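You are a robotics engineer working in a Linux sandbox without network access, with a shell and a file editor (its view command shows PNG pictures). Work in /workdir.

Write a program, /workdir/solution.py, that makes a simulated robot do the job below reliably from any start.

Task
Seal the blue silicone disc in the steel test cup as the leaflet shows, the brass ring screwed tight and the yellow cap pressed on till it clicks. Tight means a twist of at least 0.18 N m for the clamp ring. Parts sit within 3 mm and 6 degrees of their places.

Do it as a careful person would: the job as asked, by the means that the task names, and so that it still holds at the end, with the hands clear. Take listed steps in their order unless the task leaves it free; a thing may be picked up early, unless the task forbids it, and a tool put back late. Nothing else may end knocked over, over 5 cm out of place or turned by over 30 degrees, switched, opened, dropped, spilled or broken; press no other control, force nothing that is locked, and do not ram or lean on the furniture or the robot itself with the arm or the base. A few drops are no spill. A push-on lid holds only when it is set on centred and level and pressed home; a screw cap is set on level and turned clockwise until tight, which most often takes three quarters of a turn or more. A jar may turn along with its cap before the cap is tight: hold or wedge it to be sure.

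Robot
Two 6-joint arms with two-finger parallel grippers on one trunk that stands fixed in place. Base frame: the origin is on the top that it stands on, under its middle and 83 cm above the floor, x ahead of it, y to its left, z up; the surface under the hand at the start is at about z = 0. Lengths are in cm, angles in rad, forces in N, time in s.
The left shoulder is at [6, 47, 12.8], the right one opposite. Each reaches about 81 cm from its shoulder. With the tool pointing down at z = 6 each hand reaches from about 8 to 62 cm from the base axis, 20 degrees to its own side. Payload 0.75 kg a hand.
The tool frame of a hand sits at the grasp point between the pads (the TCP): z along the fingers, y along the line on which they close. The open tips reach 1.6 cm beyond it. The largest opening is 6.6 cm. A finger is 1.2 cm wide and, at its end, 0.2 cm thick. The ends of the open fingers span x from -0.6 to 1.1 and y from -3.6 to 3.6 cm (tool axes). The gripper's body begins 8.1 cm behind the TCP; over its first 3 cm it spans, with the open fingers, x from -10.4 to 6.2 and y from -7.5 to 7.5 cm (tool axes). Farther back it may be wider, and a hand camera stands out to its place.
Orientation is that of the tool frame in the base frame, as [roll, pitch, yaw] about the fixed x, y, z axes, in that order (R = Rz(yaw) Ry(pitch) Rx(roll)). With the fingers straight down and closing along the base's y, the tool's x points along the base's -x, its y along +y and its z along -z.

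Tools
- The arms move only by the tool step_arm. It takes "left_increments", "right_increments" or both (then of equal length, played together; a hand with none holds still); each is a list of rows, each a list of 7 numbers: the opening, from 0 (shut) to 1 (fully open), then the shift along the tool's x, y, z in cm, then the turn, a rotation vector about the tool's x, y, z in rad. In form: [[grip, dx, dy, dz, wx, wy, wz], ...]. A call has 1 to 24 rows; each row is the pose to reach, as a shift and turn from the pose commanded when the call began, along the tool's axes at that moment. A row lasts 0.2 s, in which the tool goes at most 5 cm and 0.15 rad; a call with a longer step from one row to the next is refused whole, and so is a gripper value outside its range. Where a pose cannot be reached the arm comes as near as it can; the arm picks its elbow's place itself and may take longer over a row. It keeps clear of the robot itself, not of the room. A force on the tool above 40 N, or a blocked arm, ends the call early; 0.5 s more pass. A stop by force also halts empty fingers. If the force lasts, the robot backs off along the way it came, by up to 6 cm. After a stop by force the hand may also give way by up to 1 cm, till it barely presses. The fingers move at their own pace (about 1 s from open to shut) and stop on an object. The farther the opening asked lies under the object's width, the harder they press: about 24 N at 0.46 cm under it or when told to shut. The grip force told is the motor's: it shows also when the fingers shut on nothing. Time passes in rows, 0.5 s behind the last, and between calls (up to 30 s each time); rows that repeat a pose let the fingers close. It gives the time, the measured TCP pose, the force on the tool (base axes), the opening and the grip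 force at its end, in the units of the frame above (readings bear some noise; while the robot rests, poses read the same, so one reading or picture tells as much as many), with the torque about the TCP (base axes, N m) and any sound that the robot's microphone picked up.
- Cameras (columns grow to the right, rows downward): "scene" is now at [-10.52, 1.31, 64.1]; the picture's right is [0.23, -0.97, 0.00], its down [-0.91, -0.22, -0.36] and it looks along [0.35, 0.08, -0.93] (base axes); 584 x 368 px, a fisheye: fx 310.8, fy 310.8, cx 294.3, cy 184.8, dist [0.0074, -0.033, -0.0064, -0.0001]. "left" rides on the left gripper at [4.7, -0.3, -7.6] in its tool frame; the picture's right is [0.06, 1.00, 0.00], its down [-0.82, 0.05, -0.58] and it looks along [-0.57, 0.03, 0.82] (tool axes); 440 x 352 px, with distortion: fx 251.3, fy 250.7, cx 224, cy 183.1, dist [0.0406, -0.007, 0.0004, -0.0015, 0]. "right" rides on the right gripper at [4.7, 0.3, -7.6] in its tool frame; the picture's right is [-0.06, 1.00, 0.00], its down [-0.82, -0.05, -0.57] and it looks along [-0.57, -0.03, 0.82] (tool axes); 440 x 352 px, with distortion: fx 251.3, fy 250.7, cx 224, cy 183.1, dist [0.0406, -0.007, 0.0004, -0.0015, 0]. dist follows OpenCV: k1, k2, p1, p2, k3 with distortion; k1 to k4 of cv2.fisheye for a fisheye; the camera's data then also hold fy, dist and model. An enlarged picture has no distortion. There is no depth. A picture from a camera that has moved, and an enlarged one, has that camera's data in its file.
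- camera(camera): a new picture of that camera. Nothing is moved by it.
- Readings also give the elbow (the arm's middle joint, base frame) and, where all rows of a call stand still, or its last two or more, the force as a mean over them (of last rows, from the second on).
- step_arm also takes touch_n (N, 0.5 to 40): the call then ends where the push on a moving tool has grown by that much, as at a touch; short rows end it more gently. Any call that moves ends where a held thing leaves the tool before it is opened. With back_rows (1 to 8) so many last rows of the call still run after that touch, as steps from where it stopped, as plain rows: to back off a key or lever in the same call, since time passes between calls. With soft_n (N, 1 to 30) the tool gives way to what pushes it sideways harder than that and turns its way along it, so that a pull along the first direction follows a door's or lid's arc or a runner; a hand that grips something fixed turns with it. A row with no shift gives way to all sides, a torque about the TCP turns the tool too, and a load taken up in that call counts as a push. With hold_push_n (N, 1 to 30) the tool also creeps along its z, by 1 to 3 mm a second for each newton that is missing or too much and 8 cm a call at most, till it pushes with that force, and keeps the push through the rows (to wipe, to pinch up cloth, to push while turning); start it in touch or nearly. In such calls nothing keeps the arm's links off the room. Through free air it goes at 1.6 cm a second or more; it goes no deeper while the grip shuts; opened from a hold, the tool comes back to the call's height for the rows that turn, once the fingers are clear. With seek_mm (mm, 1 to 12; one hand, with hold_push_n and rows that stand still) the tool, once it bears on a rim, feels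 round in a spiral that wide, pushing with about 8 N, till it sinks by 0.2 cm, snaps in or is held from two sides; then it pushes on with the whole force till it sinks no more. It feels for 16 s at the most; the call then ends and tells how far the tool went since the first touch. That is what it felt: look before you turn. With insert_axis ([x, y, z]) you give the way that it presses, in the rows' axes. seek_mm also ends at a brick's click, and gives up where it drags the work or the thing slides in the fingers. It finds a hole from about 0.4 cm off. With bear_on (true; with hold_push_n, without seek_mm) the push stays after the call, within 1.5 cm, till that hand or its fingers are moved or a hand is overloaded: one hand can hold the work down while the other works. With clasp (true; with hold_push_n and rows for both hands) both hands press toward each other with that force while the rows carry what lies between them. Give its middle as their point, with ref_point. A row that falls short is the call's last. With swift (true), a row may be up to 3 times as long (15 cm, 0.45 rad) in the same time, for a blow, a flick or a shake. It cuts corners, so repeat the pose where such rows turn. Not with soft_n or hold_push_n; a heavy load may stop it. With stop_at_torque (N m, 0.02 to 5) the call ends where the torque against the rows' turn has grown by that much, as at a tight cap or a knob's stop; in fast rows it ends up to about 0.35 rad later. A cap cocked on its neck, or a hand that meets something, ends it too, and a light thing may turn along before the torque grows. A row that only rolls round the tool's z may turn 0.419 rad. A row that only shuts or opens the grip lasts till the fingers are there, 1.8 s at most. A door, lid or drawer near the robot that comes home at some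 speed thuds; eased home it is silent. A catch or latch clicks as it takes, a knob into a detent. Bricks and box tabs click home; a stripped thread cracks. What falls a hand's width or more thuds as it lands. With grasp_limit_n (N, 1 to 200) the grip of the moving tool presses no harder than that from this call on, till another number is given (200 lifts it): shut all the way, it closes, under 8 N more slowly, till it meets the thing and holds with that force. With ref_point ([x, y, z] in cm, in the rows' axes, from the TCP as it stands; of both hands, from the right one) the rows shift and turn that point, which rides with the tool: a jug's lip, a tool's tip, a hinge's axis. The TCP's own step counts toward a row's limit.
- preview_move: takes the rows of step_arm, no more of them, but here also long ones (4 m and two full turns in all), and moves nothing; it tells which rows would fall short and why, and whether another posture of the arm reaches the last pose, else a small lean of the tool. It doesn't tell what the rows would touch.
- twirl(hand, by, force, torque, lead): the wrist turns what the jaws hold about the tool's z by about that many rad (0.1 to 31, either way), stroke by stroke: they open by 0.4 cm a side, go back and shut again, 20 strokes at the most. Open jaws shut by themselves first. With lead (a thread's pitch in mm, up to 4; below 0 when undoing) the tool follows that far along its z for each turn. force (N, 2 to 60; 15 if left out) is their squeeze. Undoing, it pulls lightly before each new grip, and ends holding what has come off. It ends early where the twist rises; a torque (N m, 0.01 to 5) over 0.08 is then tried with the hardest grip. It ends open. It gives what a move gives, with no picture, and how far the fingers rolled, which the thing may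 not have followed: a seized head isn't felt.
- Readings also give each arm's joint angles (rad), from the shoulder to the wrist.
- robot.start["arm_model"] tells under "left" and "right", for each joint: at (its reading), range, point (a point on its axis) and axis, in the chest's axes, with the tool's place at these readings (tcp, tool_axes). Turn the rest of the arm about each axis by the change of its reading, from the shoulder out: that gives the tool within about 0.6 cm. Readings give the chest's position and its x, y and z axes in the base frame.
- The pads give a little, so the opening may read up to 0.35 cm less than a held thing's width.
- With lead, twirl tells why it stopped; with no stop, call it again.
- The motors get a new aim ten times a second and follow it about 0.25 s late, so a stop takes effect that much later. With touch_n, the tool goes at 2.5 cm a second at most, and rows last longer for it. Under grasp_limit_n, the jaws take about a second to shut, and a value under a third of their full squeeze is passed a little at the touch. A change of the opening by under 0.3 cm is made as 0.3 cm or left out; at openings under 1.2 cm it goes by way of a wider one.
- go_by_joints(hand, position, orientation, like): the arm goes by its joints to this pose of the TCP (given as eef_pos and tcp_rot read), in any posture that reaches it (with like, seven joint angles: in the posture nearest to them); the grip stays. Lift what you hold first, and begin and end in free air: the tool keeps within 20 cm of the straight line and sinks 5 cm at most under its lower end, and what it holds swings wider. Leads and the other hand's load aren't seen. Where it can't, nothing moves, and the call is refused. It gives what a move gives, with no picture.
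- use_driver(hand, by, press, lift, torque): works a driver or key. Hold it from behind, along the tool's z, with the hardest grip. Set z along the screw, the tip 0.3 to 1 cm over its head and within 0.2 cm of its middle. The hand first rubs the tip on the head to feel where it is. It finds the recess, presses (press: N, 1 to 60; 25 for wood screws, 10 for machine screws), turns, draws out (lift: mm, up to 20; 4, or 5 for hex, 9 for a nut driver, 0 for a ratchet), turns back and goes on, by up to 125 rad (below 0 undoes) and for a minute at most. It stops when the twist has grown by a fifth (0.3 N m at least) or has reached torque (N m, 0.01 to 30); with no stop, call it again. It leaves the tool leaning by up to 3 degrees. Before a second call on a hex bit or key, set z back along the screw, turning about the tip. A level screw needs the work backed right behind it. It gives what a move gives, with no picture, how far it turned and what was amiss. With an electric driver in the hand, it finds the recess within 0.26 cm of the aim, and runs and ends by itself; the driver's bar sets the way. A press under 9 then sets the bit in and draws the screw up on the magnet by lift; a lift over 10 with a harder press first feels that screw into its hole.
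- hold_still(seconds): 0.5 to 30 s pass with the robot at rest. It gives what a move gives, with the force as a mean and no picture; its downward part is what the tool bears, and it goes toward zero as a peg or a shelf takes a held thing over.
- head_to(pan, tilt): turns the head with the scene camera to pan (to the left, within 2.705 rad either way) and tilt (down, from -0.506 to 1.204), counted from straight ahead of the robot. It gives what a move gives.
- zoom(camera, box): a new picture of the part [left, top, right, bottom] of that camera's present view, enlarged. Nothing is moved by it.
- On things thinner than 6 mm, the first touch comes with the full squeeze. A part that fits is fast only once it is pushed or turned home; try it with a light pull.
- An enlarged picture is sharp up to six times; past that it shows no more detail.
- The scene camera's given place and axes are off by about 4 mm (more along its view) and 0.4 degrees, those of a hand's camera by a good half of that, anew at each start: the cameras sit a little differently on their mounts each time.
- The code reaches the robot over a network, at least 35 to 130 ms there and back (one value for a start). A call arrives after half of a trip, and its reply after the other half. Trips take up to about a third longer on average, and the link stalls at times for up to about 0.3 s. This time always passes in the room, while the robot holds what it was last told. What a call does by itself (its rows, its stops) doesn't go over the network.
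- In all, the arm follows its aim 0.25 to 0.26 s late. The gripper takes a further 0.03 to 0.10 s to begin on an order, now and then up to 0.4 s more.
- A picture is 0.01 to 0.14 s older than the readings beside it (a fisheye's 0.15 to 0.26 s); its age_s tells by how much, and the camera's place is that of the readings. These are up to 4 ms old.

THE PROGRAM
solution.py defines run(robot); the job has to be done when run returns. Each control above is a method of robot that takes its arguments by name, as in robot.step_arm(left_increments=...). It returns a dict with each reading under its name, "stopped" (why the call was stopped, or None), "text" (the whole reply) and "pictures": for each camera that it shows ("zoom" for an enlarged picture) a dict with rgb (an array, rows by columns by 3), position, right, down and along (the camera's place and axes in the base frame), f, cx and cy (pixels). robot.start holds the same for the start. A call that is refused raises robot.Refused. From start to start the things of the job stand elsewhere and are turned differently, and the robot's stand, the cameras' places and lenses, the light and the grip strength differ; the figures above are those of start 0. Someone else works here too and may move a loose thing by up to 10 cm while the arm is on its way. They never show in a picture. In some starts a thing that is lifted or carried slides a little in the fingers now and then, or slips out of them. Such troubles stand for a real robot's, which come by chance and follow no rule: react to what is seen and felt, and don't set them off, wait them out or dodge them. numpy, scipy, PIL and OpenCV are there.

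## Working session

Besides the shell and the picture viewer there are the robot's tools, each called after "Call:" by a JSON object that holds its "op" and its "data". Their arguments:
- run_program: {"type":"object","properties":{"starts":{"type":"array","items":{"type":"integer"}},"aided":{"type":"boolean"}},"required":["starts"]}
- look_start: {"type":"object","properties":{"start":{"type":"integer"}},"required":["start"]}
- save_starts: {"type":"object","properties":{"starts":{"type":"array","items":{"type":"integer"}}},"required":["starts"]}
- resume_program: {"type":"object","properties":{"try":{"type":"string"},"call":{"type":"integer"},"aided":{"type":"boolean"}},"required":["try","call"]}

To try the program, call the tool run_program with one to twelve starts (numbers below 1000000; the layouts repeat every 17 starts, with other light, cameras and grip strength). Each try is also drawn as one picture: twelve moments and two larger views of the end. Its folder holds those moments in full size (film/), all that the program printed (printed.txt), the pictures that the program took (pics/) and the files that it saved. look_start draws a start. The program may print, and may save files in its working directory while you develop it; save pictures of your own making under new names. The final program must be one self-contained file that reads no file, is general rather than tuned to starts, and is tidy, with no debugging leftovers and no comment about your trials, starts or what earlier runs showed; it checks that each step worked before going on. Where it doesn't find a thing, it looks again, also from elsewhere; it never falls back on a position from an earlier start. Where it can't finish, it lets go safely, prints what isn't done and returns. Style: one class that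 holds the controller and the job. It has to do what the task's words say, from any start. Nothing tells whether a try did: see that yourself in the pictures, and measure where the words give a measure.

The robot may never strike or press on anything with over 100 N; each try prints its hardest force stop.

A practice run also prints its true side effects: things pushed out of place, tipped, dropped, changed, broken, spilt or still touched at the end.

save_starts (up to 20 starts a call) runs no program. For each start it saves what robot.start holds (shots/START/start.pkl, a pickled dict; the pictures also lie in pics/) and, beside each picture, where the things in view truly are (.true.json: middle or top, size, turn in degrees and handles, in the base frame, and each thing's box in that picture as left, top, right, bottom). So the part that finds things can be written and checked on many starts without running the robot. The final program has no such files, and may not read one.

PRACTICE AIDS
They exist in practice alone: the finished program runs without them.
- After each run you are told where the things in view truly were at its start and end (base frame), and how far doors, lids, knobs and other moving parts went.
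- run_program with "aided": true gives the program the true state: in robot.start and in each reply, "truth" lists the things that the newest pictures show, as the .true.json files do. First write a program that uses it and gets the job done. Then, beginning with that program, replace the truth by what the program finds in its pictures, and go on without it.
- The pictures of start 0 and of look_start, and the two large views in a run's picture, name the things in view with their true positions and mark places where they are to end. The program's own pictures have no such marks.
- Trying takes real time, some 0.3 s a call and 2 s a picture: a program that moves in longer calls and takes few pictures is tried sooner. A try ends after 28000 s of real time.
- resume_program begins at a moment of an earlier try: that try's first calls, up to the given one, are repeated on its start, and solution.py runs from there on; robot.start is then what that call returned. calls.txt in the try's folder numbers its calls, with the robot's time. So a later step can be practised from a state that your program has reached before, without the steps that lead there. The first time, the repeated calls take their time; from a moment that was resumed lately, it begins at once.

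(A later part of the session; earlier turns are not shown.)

Call:
{"op": "run_program", "data": {"starts": [35,42,43], "aided": true}}

```text
start 35: the program ran to its end; ended at 484 s after 393 calls; force stops 0; side effects: none; picture: runs/052_start35/film.png
truly, at the start (base frame, cm): test cup middle [22.9, -5.2, 2.2], turned -177.0 degrees; desiccant capsule middle [30.1, 24.3, 1.8], turned -97.0 degrees; flat gasket middle [22.6, 25.2, 1.7], turned -97.0 degrees; silicone disc middle [21.6, 17.3, 1.7], turned -97.0 degrees; flat gasket middle [29.1, 16.4, 1.7], turned -97.0 degrees; slip ring middle [21.5, -15.6, 2.0], turned -97.0 degrees; clamp ring middle [27.8, -20.3, 2.0], turned -98.0 degrees; dust cap middle [14.8, -29.0, 1.0], turned -149.0 degrees; parts board middle [24.0, -19.9, 0.9], turned -97.0 degrees; parts board middle [25.1, 20.9, 0.9], turned -97.0 degrees; table sign middle [54.0, 28.0, 5.5], turned -174.0 degrees; leaflet middle [67.3, -6.1, 13.3], turned -102.0 degrees; sealed pad case middle [32.2, -42.5, 1.6], turned -86.0 degrees; parts board middle [27.0, -42.5, 0.4], turned -90.0 degrees; sealed button tin middle [23.5, -42.5, 1.7], turned -97.0 degrees; wiring chart middle [65.0, 42.7, 17.6], turned 180.0 degrees
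truly, at the end (base frame, cm): test cup middle [22.9, -5.2, 2.2], turned -177.0 degrees; desiccant capsule middle [30.0, 24.1, 1.8], turned -98.0 degrees; flat gasket middle [22.6, 25.0, 1.7], turned -99.0 degrees; silicone disc middle [21.4, 17.1, 1.7], turned -99.0 degrees; flat gasket middle [29.2, 16.1, 1.7], turned -119.0 degrees; slip ring middle [21.5, -15.6, 2.0], turned -97.0 degrees; clamp ring middle [27.8, -20.3, 2.0], turned -98.0 degrees; dust cap middle [14.8, -29.0, 1.0], turned -149.0 degrees; parts board middle [24.9, 20.6, 0.9], turned -99.0 degrees; sealed button tin middle [23.5, -42.5, 1.7], turned -97.0 degrees; parts board middle [27.0, -42.5, 0.4], turned -90.0 degrees; sealed pad case middle [32.2, -42.5, 1.6], turned -86.0 degrees; table sign middle [54.0, 28.0, 5.5], turned -174.0 degrees; parts board middle [24.0, -19.9, 0.9], turned -97.0 degrees; leaflet middle [67.3, -6.1, 13.3], turned -102.0 degrees; sixth island drawer middle [8.2, -16.0, -17.1], slid to 0.0 (shut 0.0, open 36.0)
truly, parts that move: sixth island drawer slides from 0 (shut) to 360 (open) mm: 0 at the start, 0 to 0 on the way, 0 at the end

start 42: the program crashed; ended at 238 s after 193 calls; force stops 0; side effects: none; picture: runs/052_start42/film.png
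truly, at the start (base frame, cm): test cup middle [21.3, 4.2, 2.2], turned -59.0 degrees; desiccant capsule middle [28.5, 26.5, 1.8], turned -82.0 degrees; flat gasket middle [21.1, 25.4, 1.7], turned -82.0 degrees; silicone disc middle [22.2, 17.5, 1.7], turned -82.0 degrees; flat gasket middle [29.7, 18.6, 1.7], turned -82.0 degrees; slip ring middle [18.6, -16.2, 2.0], turned -113.0 degrees; clamp ring middle [40.5, -21.3, 1.2], turned 25.0 degrees; dust cap middle [25.9, -7.1, 0.6], turned 59.0 degrees; parts board middle [24.6, 21.9, 0.9], turned -82.0 degrees; table sign middle [54.0, 28.0, 5.5], turned -174.0 degrees; parts board middle [19.9, -21.1, 0.9], turned -113.0 degrees; wiring chart middle [65.0, 42.7, 17.6], turned 180.0 degrees; rubber strip middle [35.0, 60.0, 1.9], turned 180.0 degrees; parts board middle [35.0, 60.5, 0.8], turned 180.0 degrees; strip fixture middle [54.0, 58.8, 3.7], turned 180.0 degrees
truly, at the end (base frame, cm): test cup middle [21.3, 4.2, 2.2], turned -59.0 degrees; desiccant capsule middle [28.4, 26.5, 1.8], turned -82.0 degrees; flat gasket middle [21.0, 25.5, 1.7], turned -82.0 degrees; silicone disc middle [22.1, 17.6, 1.7], turned -82.0 degrees; flat gasket middle [25.6, 14.2, 0.9], turned -24.0 degrees; slip ring middle [18.6, -16.2, 2.0], turned -113.0 degrees; clamp ring middle [40.5, -21.3, 1.2], turned 25.0 degrees; dust cap middle [25.9, -7.1, 0.6], turned 59.0 degrees; parts board middle [24.5, 21.9, 0.9], turned -82.0 degrees; sealed button tin middle [23.5, -42.5, 1.7], turned -97.0 degrees; parts board middle [27.0, -42.5, 0.4], turned -90.0 degrees; table sign middle [54.0, 28.0, 5.5], turned -174.0 degrees; sealed pad case middle [32.2, -42.5, 1.6], turned -86.0 degrees; parts board middle [19.9, -21.1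, 0.9], turned -113.0 degrees; rubber strip middle [35.0, 60.0, 1.9], turned 180.0 degrees; parts board middle [35.0, 60.5, 0.8], turned 180.0 degrees
truly, parts that move: sixth island drawer slides from 0 (shut) to 360 (open) mm: 0 at the start, 0 to 0 on the way, 0 at the end
Traceback (most recent call last):
  File "solution.py", line 1225, in run
    try: main(j)
         ~~~~^^^
  File "solution.py", line 1237, in main
    fit,rot=j.approach('gasket',guess,4.0 if k==0 else 1.5); guess=fit.centre; rot=rot@turn(yaw*UP)
            ~~~~~~~~~~^^^^^^^^^^^^^^^^^^^^^^^^^^^^^^^^^^^^^
  File "solution.py", line 810, in approach
    raise RuntimeError(f"the {name} is not where it was seen")
RuntimeError: the gasket is not where it was seen

start 43: the program ran to its end; ended at 727 s after 424 calls; force stops 0; side effects: none; picture: runs/052_start43/film.png
truly, at the start (base frame, cm): test cup middle [17.8, 4.2, 2.2], turned -4.0 degrees; desiccant capsule middle [28.6, 27.6, 1.8], turned -74.0 degrees; flat gasket middle [21.4, 25.5, 1.7], turned -74.0 degrees; silicone disc middle [23.6, 17.8, 1.7], turned -74.0 degrees; flat gasket middle [30.8, 19.9, 1.7], turned -74.0 degrees; slip ring middle [22.6, -14.4, 2.0], turned -90.0 degrees; clamp ring middle [31.3, -31.3, 1.2], turned 92.0 degrees; dust cap middle [16.4, -26.5, 1.1], turned 0.0 degrees; parts board middle [25.4, 22.5, 0.9], turned -74.0 degrees; parts board middle [25.6, -18.4, 0.9], turned -90.0 degrees; table sign middle [54.0, 28.0, 5.5], turned -174.0 degrees; wiring chart middle [65.8, 42.3, 17.6], turned -179.0 degrees; sealed pad case middle [32.2, -42.5, 1.6], turned -86.0 degrees; sealed button tin middle [23.5, -42.5, 1.7], turned -97.0 degrees; rubber strip middle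 [35.0, 60.0, 1.9], turned 180.0 degrees; parts board middle [27.0, -42.5, 0.4], turned -90.0 degrees
truly, at the end (base frame, cm): test cup middle [17.8, 4.2, 2.2], turned -4.0 degrees; desiccant capsule middle [28.5, 27.7, 1.8], turned -74.0 degrees; flat gasket middle [21.3, 25.6, 1.7], turned -74.0 degrees; silicone disc middle [23.6, 17.9, 1.7], turned -74.0 degrees; flat gasket middle [31.1, 19.2, 1.6], turned -49.0 degrees; slip ring middle [22.6, -14.4, 2.0], turned -90.0 degrees; clamp ring middle [31.3, -31.3, 1.2], turned 92.0 degrees; dust cap middle [16.4, -26.5, 1.1], turned 0.0 degrees; parts board middle [25.3, 22.6, 0.9], turned -74.0 degrees; table sign middle [54.0, 28.0, 5.5], turned -174.0 degrees; sealed button tin middle [23.5, -42.5, 1.7], turned -97.0 degrees; parts board middle [27.0, -42.5, 0.4], turned -90.0 degrees; sealed pad case middle [32.2, -42.5, 1.6], turned -86.0 degrees; parts board middle [25.6, -18.4, 0.9], turned -90.0 degrees; rubber strip middle [35.0, 60.0, 1.9], turned 180.0 degrees; parts board middle [35.0, 60.5, 0.8], turned 180.0 degrees
truly, parts that move: sixth island drawer slides from 0 (shut) to 360 (open) mm: 0 at the start, 0 to 0 on the way, 0 at the end
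```

```bash
cd /workdir && for d in runs/052*; do echo $d; grep lift $d/dbg.txt | sort -k2,2; done
```

```text
runs/052_start35
0 0.1 0 4.11/0.1 4.11/2.7 4.11/0.1 f0.33 lift 0.34 slip 0.16 f0.67 [-100.0]
12 0.1 11 4.17/2.9 4.17/3.6 4.20/0.3 f0.30 lift 0.37 slip -0.03 f0.47 [-123.0]
3 0.1 3 4.14/1.2 4.14/2.7 4.14/0.7 f0.43 lift 0.27 slip 0.18 f0.77 [-105.0]
6 0.1 6 4.17/3.8 4.17/3.4 4.20/0.3 f0.43 lift 0.39 slip -0.05 f0.33 [-116.0]
9 0.1 8 4.08/23.4 4.14/6.5 4.17/0.9 f1.47 lift 0.18 slip 0.09 f0.97 [-123.0]
1 0.2 8 4.08/23.8 4.14/9.5 4.17/1.5 f1.20 lift 0.19 slip 0.03 f1.20 [-101.0]
10 0.2 -6 4.17/2.0 4.14/7.1 4.17/0.9 f0.70 lift 0.19 slip 0.02 f1.37 [-123.0]
13 0.2 -3 4.17/1.7 4.14/4.4 4.17/1.0 f0.63 lift 0.29 slip 0.00 f0.70 [-123.0]
4 0.2 11 4.17/2.3 4.14/4.8 4.08/23.3 f23.13 lift 0.33 slip 9.00 f0.03 [-110.0]
7 0.2 -9 4.17/1.8 4.14/4.7 4.17/0.5 f0.63 lift 0.27 slip -0.24 f0.43 [-125.0]
11 0.3 3 4.17/2.3 4.14/11.1 4.20/1.2 f1.53 lift 0.21 slip 9.00 f0.00 [-123.0]
14 0.3 5 4.14/1.3 4.08/11.5 4.05/24.2 f23.40 lift 0.31 slip 9.00 f0.10 [-119.0]
2 0.3 -6 4.17/2.1 4.14/10.0 4.17/1.8 f1.37 lift 0.43 slip 0.09 f1.00 [-100.0]
5 0.3 -3 4.17/2.0 4.14/11.0 4.20/1.8 f1.60 lift 0.21 slip 0.01 f0.30 [-115.0]
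8 0.3 -0 4.11/1.2 4.08/12.0 4.05/23.0 f23.53 lift 0.21 slip 0.23 f1.77 [-122.0]
runs/052_start42
0 0.1 0 4.07/31.1 4.10/9.3 4.03/30.9 f30.53 lift 0.09 slip 0.05 f30.17 [-81.0]
3 0.1 3 4.07/30.7 4.14/9.1 4.18/1.3 f1.53 lift 0.22 slip 0.24 f1.57 [-97.0]
6 0.1 6 4.07/30.6 4.10/9.3 4.07/30.9 f30.50 lift 0.11 slip 9.00 f0.03 []
1 0.2 8 4.14/1.9 4.10/9.3 4.03/31.0 f30.57 lift 0.13 slip 0.14 f0.57 [-84.0]
4 0.2 11 4.18/3.4 4.14/8.7 4.18/1.8 f1.70 lift 0.29 slip 0.11 f1.17 [-97.0]
2 0.3 -6 4.07/30.7 4.10/21.1 4.07/30.9 f31.00 lift 0.24 slip 0.23 f1.03 [-91.0]
5 0.3 -3 4.10/1.4 4.07/15.5 4.10/1.1 f1.33 lift 0.39 slip 0.16 f1.60 [-97.0]
runs/052_start43
0 0.1 0 4.13/0.1 4.10/3.0 4.13/0.9 f0.70 lift 0.41 slip -0.01 f0.40 [-74.0]
12 0.1 11 4.08/30.6 4.13/5.6 4.16/0.9 f1.07 lift 0.09 slip 0.04 f0.90 [-49.0]
3 0.1 3 4.13/2.6 4.13/3.7 4.13/0.8 f0.37 lift 0.44 slip -0.04 f0.53 [-73.0]
6 0.1 6 4.13/2.0 4.13/3.8 4.13/0.5 f0.67 lift 0.30 slip -0.01 f0.57 [-76.0]
9 0.1 8 4.08/30.8 4.16/5.9 4.19/1.2 f1.03 lift 0.37 slip 0.00 f1.00 [-66.0]
1 0.2 8 4.13/0.6 4.10/5.6 4.13/0.8 f0.67 lift 0.36 slip -0.02 f0.73 [-77.0]
10 0.2 -6 4.13/1.3 4.10/6.0 4.05/30.4 f30.77 lift 0.17 slip -0.04 f31.20 [-57.0]
13 0.2 -3 4.13/1.6 4.10/6.1 4.13/0.8 f1.37 lift 0.38 slip 0.14 f1.13 [-49.0]
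4 0.2 11 4.05/31.1 4.08/9.7 4.10/0.3 f0.90 lift 0.12 slip -0.04 f0.60 [-80.0]
7 0.2 -9 4.08/31.4 4.13/12.7 4.19/1.7 f2.13 lift 0.18 slip -0.11 f2.00 [-69.0]
11 0.3 3 4.16/3.7 4.13/12.6 4.16/1.7 f1.37 lift 0.43 slip 0.31 f0.20 [-46.0]
14 0.3 5 4.13/0.1 4.08/12.8 4.10/1.7 f1.70 lift 0.18 slip -0.04 f1.67 [-49.0]
2 0.3 -6 4.08/31.0 4.10/16.3 4.08/31.4 f30.90 lift 0.18 slip 0.02 f30.80 [-77.0]
5 0.3 -3 4.08/30.5 4.10/15.3 4.19/2.1 f2.07 lift 0.15 slip -0.05 f2.23 [-78.0]
8 0.3 -0 4.13/1.5 4.08/9.5 4.10/1.4 f1.63 lift 0.13 slip -0.03 f1.40 [-67.0]
```

```bash
cd /workdir && wc -l src/*.py && cat mk.sh && cat src/00_head.py src/10_motion.py
```

```text
  114 src/00_head.py
  172 src/10_motion.py
  249 src/20_vision.py
  134 src/25_search.py
  272 src/30_skills.py
  224 src/40_job.py
   62 src/90_dev.py
 1227 total
#!/bin/bash
# mk.sh exp.py [runs/DIR call] : development build (with the controller's state of that moment for resume_program)
cd /workdir; cat src/[0-8]*.py src/90_dev.py $1 > solution.py
if [ -n "$2" ]; then python3 - "$2" "$3" <<'P'
import sys,pickle,base64
s=open('solution.py').read(); b=pickle.load(open(sys.argv[1]+'/states.pkl','rb'))[int(sys.argv[2])]
open('solution.py','w').write(s.replace('RESUME=None','RESUME=%r'%base64.b64encode(b)))
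P
fi
python3 -m py_compile solution.py
from types import SimpleNamespace

import cv2
import numpy as np
from scipy.optimize import least_squares
from scipy.spatial.transform import Rotation

HANDS = {"left": 1.0, "right": -1.0}
JOINTS = [0, 1, 3, 4, 5, 6]
UP = np.array([0.0, 0.0, 1.0])
DOWN = np.diag([-1.0, 1.0, -1.0])
FRICTION = np.array([6.0, 16.0, 14.0, 5.0, 5.0, 5.5]) * 1e-3
STIFFNESS = 17000.0
STROKE = 6.6
SHOULDER = (6.0, 47.0)
TRUNK_ROOM = 16.5
CARRY_HEIGHT = 3.4
TIGHT = 0.18
TIP = np.array([0.6, 0.0, 1.6])
# A finger's outline in the tool frame, y counted from half the opening.
FINGER = np.array([[1.41, 0.86, 0.0], [1.11, 0.14, 1.6], [1.11, -0.02, 1.6], [0.12, -0.03, 1.57], [-0.63, 0.18, -0.5]])

# The circular edges of each part: radius, height from the part's top, and the side that they are on:
# outer (1) or inner (-1), doubled for an edge that shows only where it is the part's outline.
EDGES = {
    "cup": [(2.36, 0, 1), (2.26, 0, -1), (2.145, -0.155, -1), (2.6, -1.39, 1), (2.7, -1.51, 1)],
    "capsule": [(1.22, 0, 1), (1.35, 0, 1), (1.5, -0.18, 1), (1.5, -1.9, 1)],
    "gasket": [(2.1, 0, 2), (1.59, 0, -2), (2.1, -0.2, 1)],
    "disc": [(2.1, 0, 1)],
    "slip ring": [(2.1, -0.07, 1), (1.585, -0.07, -1), (2.1, -0.63, 1)],
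    "clamp ring": [(1.63, 0, -1), (1.85, 0, 1), (1.945, -0.146, 1), (1.945, -0.8, 1), (2.8, -0.8, 1)],
    "cap": [(2.2, 0, 1), (2.3, -0.13, 1), (2.3, -1.19, 1)],
}
# A gasket that lies in the cup shows only its hole.
HOLE = [(1.59, 0, -2), (1.59, -0.2, -1)]
# Width and height, the height of its top as it lies ready, how far under its top it is taken and how hard (N).
PARTS = {name: SimpleNamespace(width=w, height=h, lies=z, depth=d, force=f) for name, (w, h, z, d, f) in {
    "cup": (5.4, 4.4, 4.4, 2.4, 20.0),
    "capsule": (3.0, 2.0, 2.8, 1.1, 6.0),
    "gasket": (4.2, 0.2, 1.8, 0.42, 1.0),
    "disc": (4.2, 0.2, 1.8, 0.36, 3.0),
    "slip ring": (4.2, 0.7, 2.3, 0.6, 3.0),
    "clamp ring": (5.6, 2.3, 2.7, 1.8, 20.0),
    "cap": (4.6, 1.2, 1.6, 0.9, 8.0),
}.items()}
# The leaflet's steps, and the height of each part's top over the cup's rim once it is fitted.
ORDER = ("capsule", "gasket", "disc", "gasket", "slip ring", "clamp ring", "cap")
FITTED = (-1.55, -0.9, -0.7, -0.5, 0.15, 1.4, 1.8)
CELLS = [(x, y) for x in range(0, 51, 5) for y in range(-40, 41, 5)]


def turn(vector):
    return cv2.Rodrigues(np.array(vector, float))[0]


def turn_of(matrix):
    return Rotation.from_matrix(matrix).as_rotvec()


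def unit(vector):
    return vector / np.linalg.norm(vector, axis=-1, keepdims=True)


def tilt_to(normal):
    """The shortest turn that takes the vertical to this direction."""
    return turn(np.array([-normal[1], normal[0], 0.0]) / np.sinc(np.arccos(min(normal[2], 1.0)) / np.pi))


def circle(radius, height=0.0, count=48):
    angle = np.linspace(0, 2 * np.pi, count, endpoint=False)
    return np.c_[radius * np.cos(angle), radius * np.sin(angle), np.full(count, height)]


def project(view, points):
    local = (points - view.place) @ view.axes.T
    return view.middle + view.f * local[..., :2] / local[..., 2:]


def sample(image, pixels):
    pixels = np.asarray(pixels, np.float32)
    flat = pixels.reshape(-1, pixels.shape[-2], 2)
    values = cv2.remap(image, flat[..., 0], flat[..., 1], cv2.INTER_LINEAR, borderMode=cv2.BORDER_REPLICATE)
    return values.reshape(pixels.shape[:-1] + image.shape[2:])


class Job:
    def __init__(self, robot):
        self.robot = robot
        self.state = robot.start
        self.model = robot.start["arm_model"]
        self.chest = np.array(robot.start["chest position"], float)
        self.grip = {h: 1.0 for h in HANDS}
        self.aim = {h: self.pose(h) for h in HANDS}
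        # per joint: the middle and the half width of its dead band, and their covariance
        self.band = {h: np.stack([np.zeros(6), FRICTION], 1) for h in HANDS}
        self.band_cov = {h: np.array([np.diag([1e-4, (w / 3) ** 2]) for w in FRICTION]) for h in HANDS}
        # the turn from the tool's axes as read to its true axes
        self.lean = {h: np.eye(3) for h in HANDS}
        self.mount = {h: self.camera_mount(h) for h in HANDS}
        self.hand = "left"
        self.held = None
        self.heard = ""
        # scene pictures, and the places in them that are known to hold nothing any more
        self.tiles, self.spent = [], []
        # the cup's place in the scene; the top of what the next part goes on, as the working hand sees it
        self.cup = self.seat = None
        # how far each hand's readings lie from the scene's
        self.offset = {h: np.zeros(3) for h in HANDS}
        self.stack = []
        self.lifted = False
        self.reach = 55.8
        self.pinch_yaw = 0.0
        self.squeezes = iter([0.03, 0.04, 0.03, 0.025, 0.05] * 200)

    # ------------------------------------------------------------ kinematics

    def call(self, name, **arguments):
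        reply = getattr(self.robot, name)(**arguments)
        if "left_eef_pos" in reply:
            self.state = reply
        self.heard += str(reply.get("heard") or "")
        return reply

    def pose(self, hand):
        """The tool's place and axes as the motors tell them."""
        return (np.array(self.state[hand + "_eef_pos"], float),
                Rotation.from_euler("xyz", self.state[hand + "_tcp_rot"]).as_matrix())

    def forward(self, hand, q):
        """Tool place, tool axes and Jacobian at these joint angles."""
        model = self.model[hand]
        rot, shift, axes, points = np.eye(3), self.chest.copy(), [], []
        for angle, j in zip(q, JOINTS):
            axis, point = unit(np.array(model["axis"][j])), np.array(model["point"][j])
            axes.append(rot @ axis)
            points.append(rot @ point + shift)
            step = cv2.Rodrigues(axis * (angle - model["at"][j]))[0]
            shift, rot = rot @ (point - step @ point) + shift, rot @ step
        place = rot @ model["tcp"] + shift
        jacobian = np.vstack([np.cross(axes, place - np.array(points)).T, np.array(axes).T])
        return place, rot @ np.array(model["tool_axes"]).T, jacobian

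    def inverse(self, hand, place, rot, q):
        """Joint angles near q for a tool pose, or None where it is out of reach."""
        limits = np.array(self.model[hand]["range"])[JOINTS]
        q = np.array(q, float)
        for _ in range(40):
            at, axes, jacobian = self.forward(hand, q)
            change = np.linalg.lstsq(jacobian, np.r_[place - at, turn_of(rot @ axes.T)], rcond=None)[0]
            size = np.abs(change).max()
            if size < 1e-5:
                return q
            q = np.clip(q + change * min(1.0, 0.3 / size), limits[:, 0], limits[:, 1])
        return None

    def joints(self, hand):
        """Joint angles, refined by the tool's pose since both readings are rounded."""
        q = np.array(self.state[hand + "_joint angles"])[JOINTS]
        place, rot = self.pose(hand)
        at, axes, jacobian = self.forward(hand, q)
        weight = np.array([200.0] * 3 + [1500.0] * 3)
        miss = np.r_[place - at, turn_of(rot @ axes.T)] * weight
        system = np.vstack([jacobian * weight[:, None], 1500.0 * np.eye(6)])
        return q + np.linalg.lstsq(system, np.r_[miss, np.zeros(6)], rcond=None)[0]

    # ---------------------------------------------------------------- motion

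    def send(self, hand, poses, grips=None, **options):
        """Command a list of tool poses, one to a row."""
        grips = [self.grip[hand]] * len(poses) if grips is None else grips
        for first in range(0, len(poses), 24):
            place, rot = self.aim[hand]
            part = list(zip(poses[first:first + 24], grips[first:first + 24]))
            rows = [[float(v) for v in (grip, *(rot.T @ (p - place)), *turn_of(rot.T @ r))]
                    for (p, r), grip in part]
            reply = self.call("step_arm", **{hand + "_increments": rows}, **options)
            self.aim[hand], self.grip[hand] = part[-1]
            if "commanded pose" in (reply["stopped"] or ""):
                self.lost_aim(hand)
                break
        return reply

    def lost_aim(self, hand):
        """After a stop the commanded pose is known only roughly."""
        self.aim[hand] = self.forward(hand, self.joints(hand) - self.band[hand][:, 0])[:2]
        self.band_cov[hand][:, 0, 0] += 4e-4

    def path(self, hand, place, rot, pace):
        """Joint angles along the straight way to a pose, easing in and out."""
        q = self.joints(hand)
        start, axes = self.forward(hand, q)[:2]
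        swing = turn_of(rot @ axes.T)
        count = int(np.ceil(1.5 * max(np.linalg.norm(place - start) / pace, np.linalg.norm(swing) / 0.12, 0.1)))
        angles = [q]
        for share in np.arange(1, count + 1) / count:
            share = share * share * (3 - 2 * share)
            q = self.inverse(hand, start + share * (place - start), turn(share * swing) @ axes, q)
            if q is None:
                return None
            angles.append(q)
        return np.array(angles)

    def follow(self, hand, angles, least=6e-4, **options):
        """Drive the joints along a path, leading each by its dead band, then relax them."""
        middle, width = self.band[hand].T
        idle = self.inverse(hand, *self.aim[hand], angles[0])
        idle = angles[0] - middle if idle is None else idle
        sense, aims = np.zeros(6), []
        reached = angles[0].copy()
        for q in angles[1:]:
            moving = np.abs(q - reached) > least
            sense = np.where(moving, np.sign(q - reached), sense)
            reached = np.where(moving, q, reached)
            aims.append(np.where(sense, q - middle + sense * width, idle))
        rest = np.where(sense, angles[-1] - middle, idle)
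        poses = [self.forward(hand, q)[:2] for q in aims + [aims[-1]] * 2 + [rest]]
        reply = self.send(hand, self.thin(self.aim[hand], poses), **options)
        if not reply["stopped"]:
            self.learn(hand, self.joints(hand) - aims[-1], sense, np.abs(angles[-1] - angles[0]).max())
        return reply

    @staticmethod
    def thin(start, poses):
        """Split steps that are too long for one row."""
        result = []
        for place, rot in poses:
            swing = turn_of(rot @ start[1].T)
            count = int(max(np.linalg.norm(place - start[0]) / 4.8, np.linalg.norm(swing) / 0.145)) + 1
            result += [(start[0] + (place - start[0]) * k / count, turn(swing * k / count) @ start[1])
                       for k in range(1, count + 1)]
            start = place, rot
        return result

    def learn(self, hand, lag, sense, travel):
        """Kalman update of each joint's dead band from how far it trailed its command."""
        for j in range(6):
            cov = self.band_cov[hand][j]
            cov += np.diag([(0.02 * travel) ** 2 + 3e-7, (0.005 * travel) ** 2 + 1e-7])
            if sense[j]:
                row = np.array([1.0, -sense[j]])
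                gain = cov @ row / (row @ cov @ row + 2e-6)
                self.band[hand][j] += gain * (lag[j] - row @ self.band[hand][j])
                cov -= np.outer(gain, row @ cov)
        self.band[hand][:, 1] = np.clip(self.band[hand][:, 1], 0.3 * FRICTION, 2.5 * FRICTION)

    def move(self, hand, place, rot, pace=3.0, **options):
        angles = self.path(hand, np.asarray(place, float), rot, pace)
        if angles is None and abs(self.joints(hand)[5]) > 1.0:
            self.roll(hand, -0.5 * np.sign(self.joints(hand)[5]))
            angles = self.path(hand, np.asarray(place, float), rot, pace)
        if angles is None:
            self.reach -= 1.5
            self.cup = self.seat = None
            raise RuntimeError(f"the {hand} hand can't reach {np.round(place)}")
        stopped = self.follow(hand, angles, **options)["stopped"]
        if stopped:
            raise RuntimeError(stopped)

    def nudge(self, hand, shift, wrist=False):
        """A small shift of the fingertips by the first three joints, or a finer, level one by the wrist."""
        q = self.joints(hand)
        _, rot, jacobian = self.forward(hand, q)
        rates = jacobian[:3] + np.cross(jacobian[3:].T, rot @ TIP).T
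        change = np.zeros(6)
        if wrist:
            change[3:5] = np.linalg.solve(rates[:2, 3:5], shift[:2])
        else:
            change[:3] = np.linalg.solve(rates[:, :3], shift)
        return self.follow(hand, np.array([q, q + change]), least=1e-3)

    def roll(self, hand, angle, step=0.4, **options):
        """Turn the last joint alone, to this angle."""
        place, rot = self.aim[hand]
        swing = angle - self.inverse(hand, place, rot, self.joints(hand))[5]
        count = int(abs(swing) / step) + 1
        return self.send(hand, [(place, rot @ turn(UP * swing * k / count)) for k in range(1, count + 1)], **options)

    def press(self, hand, force, rows=4, **options):
        """Bear straight down with about this force, by loading the joints from where they stand."""
        q = self.joints(hand)
        start = self.inverse(hand, *self.aim[hand], q)
        goal = q - self.band[hand][:, 0]
        goal[:3] -= self.forward(hand, q)[2][2, :3] * force / STIFFNESS
        poses = [self.forward(hand, start + (goal - start) * k / rows)[:2] for k in range(1, rows + 1)]
        return self.send(hand, self.thin(self.aim[hand], poses), **options)
```

```bash
cd /workdir && cat src/30_skills.py
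```

```text
    # ---------------------------------------------------------------- skills

    def tip(self):
        place, rot = self.tool(self.hand)
        return place + rot @ TIP

    def go(self, tip, rot=None, pace=3.0):
        """Take the working hand's fingertips to a place, with the tool's true axes as given."""
        if rot is None:
            rot = self.tool(self.hand)[1]
        self.move(self.hand, tip - rot @ TIP, self.lean[self.hand].T @ rot, pace)

    def rise(self):
        """Go straight up till the fingers and their load clear everything; returns that height."""
        high = self.offset[self.hand][2] + self.seat_model()[2] + 2.0
        if self.held:
            part = PARTS[self.held.name]
            high += max(part.height - part.depth, 0.0)
        if self.tip()[2] < high - 0.6:
            self.go(np.r_[self.tip()[:2], high], pace=1.5)
        return high

    def travel(self, tip, rot=DOWN):
        high = self.rise()
        self.go(np.r_[tip[:2], max(high, tip[2])], rot, pace=2.2 if self.held else 3.5)
        if tip[2] < high - 0.3:
            self.go(tip, rot, pace=1.5)

    def carry(self, tip, rot):
        """Bring the part over the cup, keeping it low till it is beside it."""
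        away = (self.tip() - self.seat)[:2]
        if np.hypot(*away) > 10.0:
            part = PARTS[self.held.name]
            low = self.offset[self.hand][2] + CARRY_HEIGHT + max(part.height - part.depth, 0.0)
            self.go(np.r_[self.tip()[:2], low], rot, pace=1.5)
            self.go(np.r_[self.seat[:2] + 7.5 * unit(away), low], rot, pace=2.5)
        if self.tip()[2] < tip[2] - 0.5:
            self.go(np.r_[self.tip()[:2], tip[2]], pace=1.5)
        self.go(tip, rot, pace=2.2)

    def park(self, hand):
        """Take a hand out of the scene camera's way; one that holds a part stays low."""
        place = np.array([22.0, 35.0 * HANDS[hand], 25.0])
        if hand == self.hand and self.held:
            self.travel(np.r_[self.held.home[0][:2], self.rise()], self.upright())
        elif np.linalg.norm(self.pose(hand)[0] - place) > 3.0:
            if hand == self.hand:
                self.rise()
            self.move(hand, place, DOWN, 4.0)

    def settle(self, tip, sideways, upward, tries=8):
        """Nudge the fingertips till the readings put them at a place; returns False where they meet a top first."""
        band = self.band[self.hand].copy()
        for _ in range(tries):
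            miss = tip - self.tip()
            aside = np.hypot(*miss[:2])
            if aside < sideways and abs(miss[2]) < upward:
                break
            self.nudge(self.hand, miss, wrist=aside < 0.3 and abs(miss[2]) < upward)
            if self.state[self.hand + "_force"][2] > 6.0:
                self.band[self.hand] = band
                self.press(self.hand, 0.0, rows=2)
                return False
        return True

    def jaws(self, opening, force=200.0, rows=1):
        grips = [float(np.clip(opening / STROKE, 0, 1))] * rows
        return self.send(self.hand, [self.aim[self.hand]] * rows, grips, grasp_limit_n=force)[self.hand + "_opening"]

    def trim_jaws(self, opening):
        """The jaws go in whole millimetres from where they last pressed: shut them till a step falls on this opening."""
        force = None
        for _ in range(8):
            error = np.mean([self.jaws(width) - width for width in opening + np.array([0.0, 0.4, 0.8, 1.2])])
            if abs(error) < 0.01:
                return
            force = 6.0 if force is None else 4.5 + (force - 4.5 + 42.0 * error) % 4.2
            self.jaws(0.0, force, rows=3)

    def feel(self, reading, count=3):
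        """The mean of a reading of the working hand while it stands still."""
        return np.mean([self.send(self.hand, [self.aim[self.hand]])[f"{self.hand}_{reading}"]
                        for _ in range(count)], axis=0)

    def use(self, hand):
        """Make this the working hand, with the other one out of its way."""
        if hand != self.hand:
            self.park(self.hand)
            self.hand, self.seat = hand, None

    def visit_seat(self):
        """Find the cup with the working hand, and level that hand by it if it is empty."""
        guess = self.find_seat()
        centre = guess + self.offset[self.hand]
        if self.held:
            self.travel(centre + [0.5, 2.5 * HANDS[self.hand], 4.5], self.upright())
            self.see_seat(centre, (0.7, 0.3, 0.008))
            return
        self.grip[self.hand] = 1.0
        rot = self.grasp_axes(guess, UP)
        spreads, clear_views = (0.9, 0.5, 0.05), 0
        for above in (4.5, 2.5, 3.0, 2.5):
            self.travel(centre + above * UP, rot)
            view, fit = self.see_seat(centre, spreads)
            self.level(self.hand, view, fit)
            centre = fit.centre
            clear_views = clear_views + 1 if fit.quality > 0.72 else 0
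            if clear_views == 2:
                break
            spreads = (0.3, 0.2, 0.015) if clear_views else (0.5, 0.3, 0.05)
        self.seat, self.offset[self.hand] = centre, centre - guess

    def grasp_axes(self, centre, normal):
        """The tool's axes for taking a part: square to it, closing level, clear of the cup and the trunk."""
        def cost(rot):
            body = centre + np.array([[6.8, 0, 0], [-9.8, 0, 0], [0, 7.5, 0], [0, -7.5, 0]]) @ rot.T
            crowding = np.maximum(6.5 - np.hypot(*body.T[:2]), 0).max()
            if self.seat is not None and np.hypot(*(self.seat - centre)[:2]) > 3.0:
                fingers = centre + np.outer([-5.0, -3.0, 3.0, 5.0], rot[:, 1])
                crowding += np.maximum(5.5 - np.hypot(*(fingers - self.seat).T[:2]), 0).max()
            return crowding + 10.0 * abs(rot[2, 1]) + 0.5 * np.arccos(np.clip(rot[1, 1], -1, 1))

        return min((tilt_to(normal) @ turn(np.radians(yaw) * UP) @ DOWN for yaw in range(-90, 91, 10)), key=cost)

    def approach(self, name, guess, hover):
        """Hover over a part; returns its fit and the tool's axes for taking it."""
        self.grip[self.hand] = min((PARTS[name].width + 1.2) / STROKE, 1.0)
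        rot = self.grasp_axes(guess, UP)
        (self.travel if hover > 3.0 else self.go)(guess + hover * UP, rot)
        leaning = name in ("clamp ring", "cap")
        fit = self.search(name, guess, UP, (0.7, 0.5, 0.1 if leaning else 0.015), (1.2, 0.8, 0.18))[1]
        leaning |= fit.normal[2] < np.cos(0.06)
        for above in (1.6, 0.8) if leaning else (0.8,):
            if not fit.found:
                break
            normal = fit.normal if fit.normal[2] < np.cos(0.06) else UP
            rot = self.grasp_axes(fit.centre, normal)
            self.go(fit.centre + above * normal, rot, pace=1.5)
            fit = self.search(name, fit.centre, fit.normal, (0.25, 0.15, 0.03 if leaning else 0.015), (0.4, 0.3, 0.1))[1]
        if not fit.found:
            raise RuntimeError(f"the {name} is not where it was seen")
        return fit, rot

    def straddle(self, name, fit, rot):
        """Bring the open fingers round a part, by what the hand's camera sees; returns whether they got down."""
        offset = rot[:, 2] * PARTS[name].depth
        allowed = np.array([0.15, 0.08, 0.08]) * (1.0 if PARTS[name].height < 1.0 else 1.5)
        self.go(fit.centre + offset, rot, pace=0.7)
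        for _ in range(4):
            if not self.settle(fit.centre + offset, allowed[1], 0.75 * allowed[2]):
                return False
            seen = self.see(name, fit.centre, -rot[:, 2], (0.15, 0.1, 0.015))[1]
            if not seen.found:
                raise RuntimeError(f"the {name} is not between the fingers")
            fit.centre, fit.normal = seen.centre, seen.normal
            if (np.abs(rot.T @ (fit.centre + offset - self.tip())) < allowed).all():
                break
        return True

    def pinch(self, opening, most):
        """Close to an opening, again where that nearly did it; returns whether the grip is light yet sure."""
        misses = 0
        for _ in range(4):
            self.jaws(opening + 0.4)
            self.jaws(opening, rows=2)
            force = self.state[self.hand + "_finger_force"]
            if force > 0.15 and 0.35 < self.feel("finger_force") < most:
                return True
            misses += force < 0.15
            if misses > 1:
                break
        return False

    def take_raised(self, name, fit, rot, opening):
        """Close on a part that the fingertips can reach down beside; returns the width that is held, if any."""
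        part = PARTS[name]
        if name != "gasket":
            if not self.straddle(name, fit, rot) and part.height < 0.5:
                return None
            self.jaws(0.0, part.force, rows=8)
            return part.width
        for _ in range(6):
            if not self.straddle(name, fit, rot @ turn(self.pinch_yaw * UP)):
                return None
            if self.pinch(opening, part.force):
                return part.width
            self.jaws(part.width + 1.1, rows=2)
            self.pinch_yaw = (self.pinch_yaw + 0.147 + 0.196) % 0.393 - 0.196
        raise RuntimeError("the gasket can't be held lightly enough")

    def take_flat(self, name, fit, rot, side):
        """Close on a thin part that lies on a bare top, a gasket by its wall; returns the width that is held."""
        width, aside = (0.5, 1.85 * side) if name == "gasket" else (PARTS[name].width, 0.0)
        self.go(fit.centre + rot @ [0.0, aside, -0.8], rot, pace=0.7)
        self.jaws(width + 1.1)
        self.go(fit.centre + rot @ [0.0, aside, -0.3], rot, pace=0.7)
        self.settle(fit.centre + rot @ [0.0, aside, -0.3], 0.1, 0.1)
        self.go(fit.centre + rot @ [0.0, aside, PARTS[name].height + 0.1], rot, pace=0.3)
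        self.jaws(0.0, 8.0, rows=8)
        return width

    def pick(self, name, guess):
        """Take a part and lift it a little, to see whether it stays in the fingers."""
        part = PARTS[name]
        for attempt in range(4):
            opening = part.width - next(self.squeezes)
            if name == "gasket":
                self.trim_jaws(opening)
            fit, rot = self.approach(name, guess, 4.0 if attempt == 0 else 2.5)
            flat = part.height < 0.5 and fit.centre[2] - self.offset[self.hand][2] < part.lies - 0.55
            width = None if flat else self.take_raised(name, fit, rot, opening)
            width = width or self.take_flat(name, fit, rot, (-1) ** attempt)
            place, rot = self.tool(self.hand)
            before = rot.T @ (fit.centre - place) * [1, width < part.width, 1]
            self.held = SimpleNamespace(name=name, centre=before, normal=rot.T @ fit.normal, width=width,
                                        home=(self.tip(), rot))
            self.go(self.tip() - 0.5 * rot[:, 2], rot, pace=0.5)
            try:
                self.see_held((0.1, 0.2, 0.03))
                slid = self.held.centre[2] - before[2]
                if slid < 0.5 * part.depth and self.feel("finger_force") > 0.25:
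                    return
                if part.height > 0.5:
                    self.go(self.tip() + max(0.5 - slid, 0.0) * rot[:, 2], rot, pace=0.5)
            except RuntimeError:
                pass
            self.held, guess = None, fit.centre
            self.jaws(width + 1.1, rows=2)
            self.go(self.tip() - 1.5 * rot[:, 2], rot, pace=1.0)
        raise RuntimeError(f"the {name} doesn't stay in the fingers")

    def upright(self):
        """The tool's axes that hold the part level."""
        normal = DOWN @ self.held.normal
        return DOWN if normal[2] > np.cos(0.045) else tilt_to(normal).T @ DOWN

    def align(self, gap, allowed):
        """Hold the part over its seat, with its underside, or else the fingertips, this far above it."""
        part = PARTS[self.held.name]
        rot = self.upright()

        def goal(gap):
            top = rot @ (self.held.centre - TIP)
            return self.seat + np.r_[-top[:2], max(gap, 0.15) if part.height < 1 else gap + part.height - top[2]]

        covering = self.held.name in ("clamp ring", "cap")
        self.carry(goal(2.2) + [0.6, 0.0, 0.0] if covering else goal(1.3), rot)
        self.see_seat(self.seat, (0.45, 0.15, 0.008))
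        rot = self.upright()
        self.go(goal(gap + 0.4), rot, pace=0.8)
        for attempt in range(8):
            self.settle(goal(gap), 0.8 * allowed, 0.12)
            self.see_seat(self.seat, (0.15, 0.06, 0.008), least=0.25)
            miss = goal(gap) - self.tip()
            place, axes = self.tool(self.hand)
            miss[:2] = (self.seat - place - axes @ self.held.centre)[:2]
            if np.hypot(*miss[:2]) < allowed * (1 + 0.1 * attempt) and abs(miss[2]) < 0.15:
                return
            rot = axes
        raise RuntimeError(f"the {self.held.name} can't be centred")

    def set_down(self, way):
        """Lower the part by this much, bear on it lightly and let it go."""
        self.go(self.tip() - way * UP, pace=0.4)
        self.press(self.hand, 3.0)
        self.press(self.hand, 0.0, rows=2)
        self.let_go(1.2)

    def let_go(self, margin=0.7):
        self.jaws(self.held.width + margin, rows=3)
        self.held = None
```

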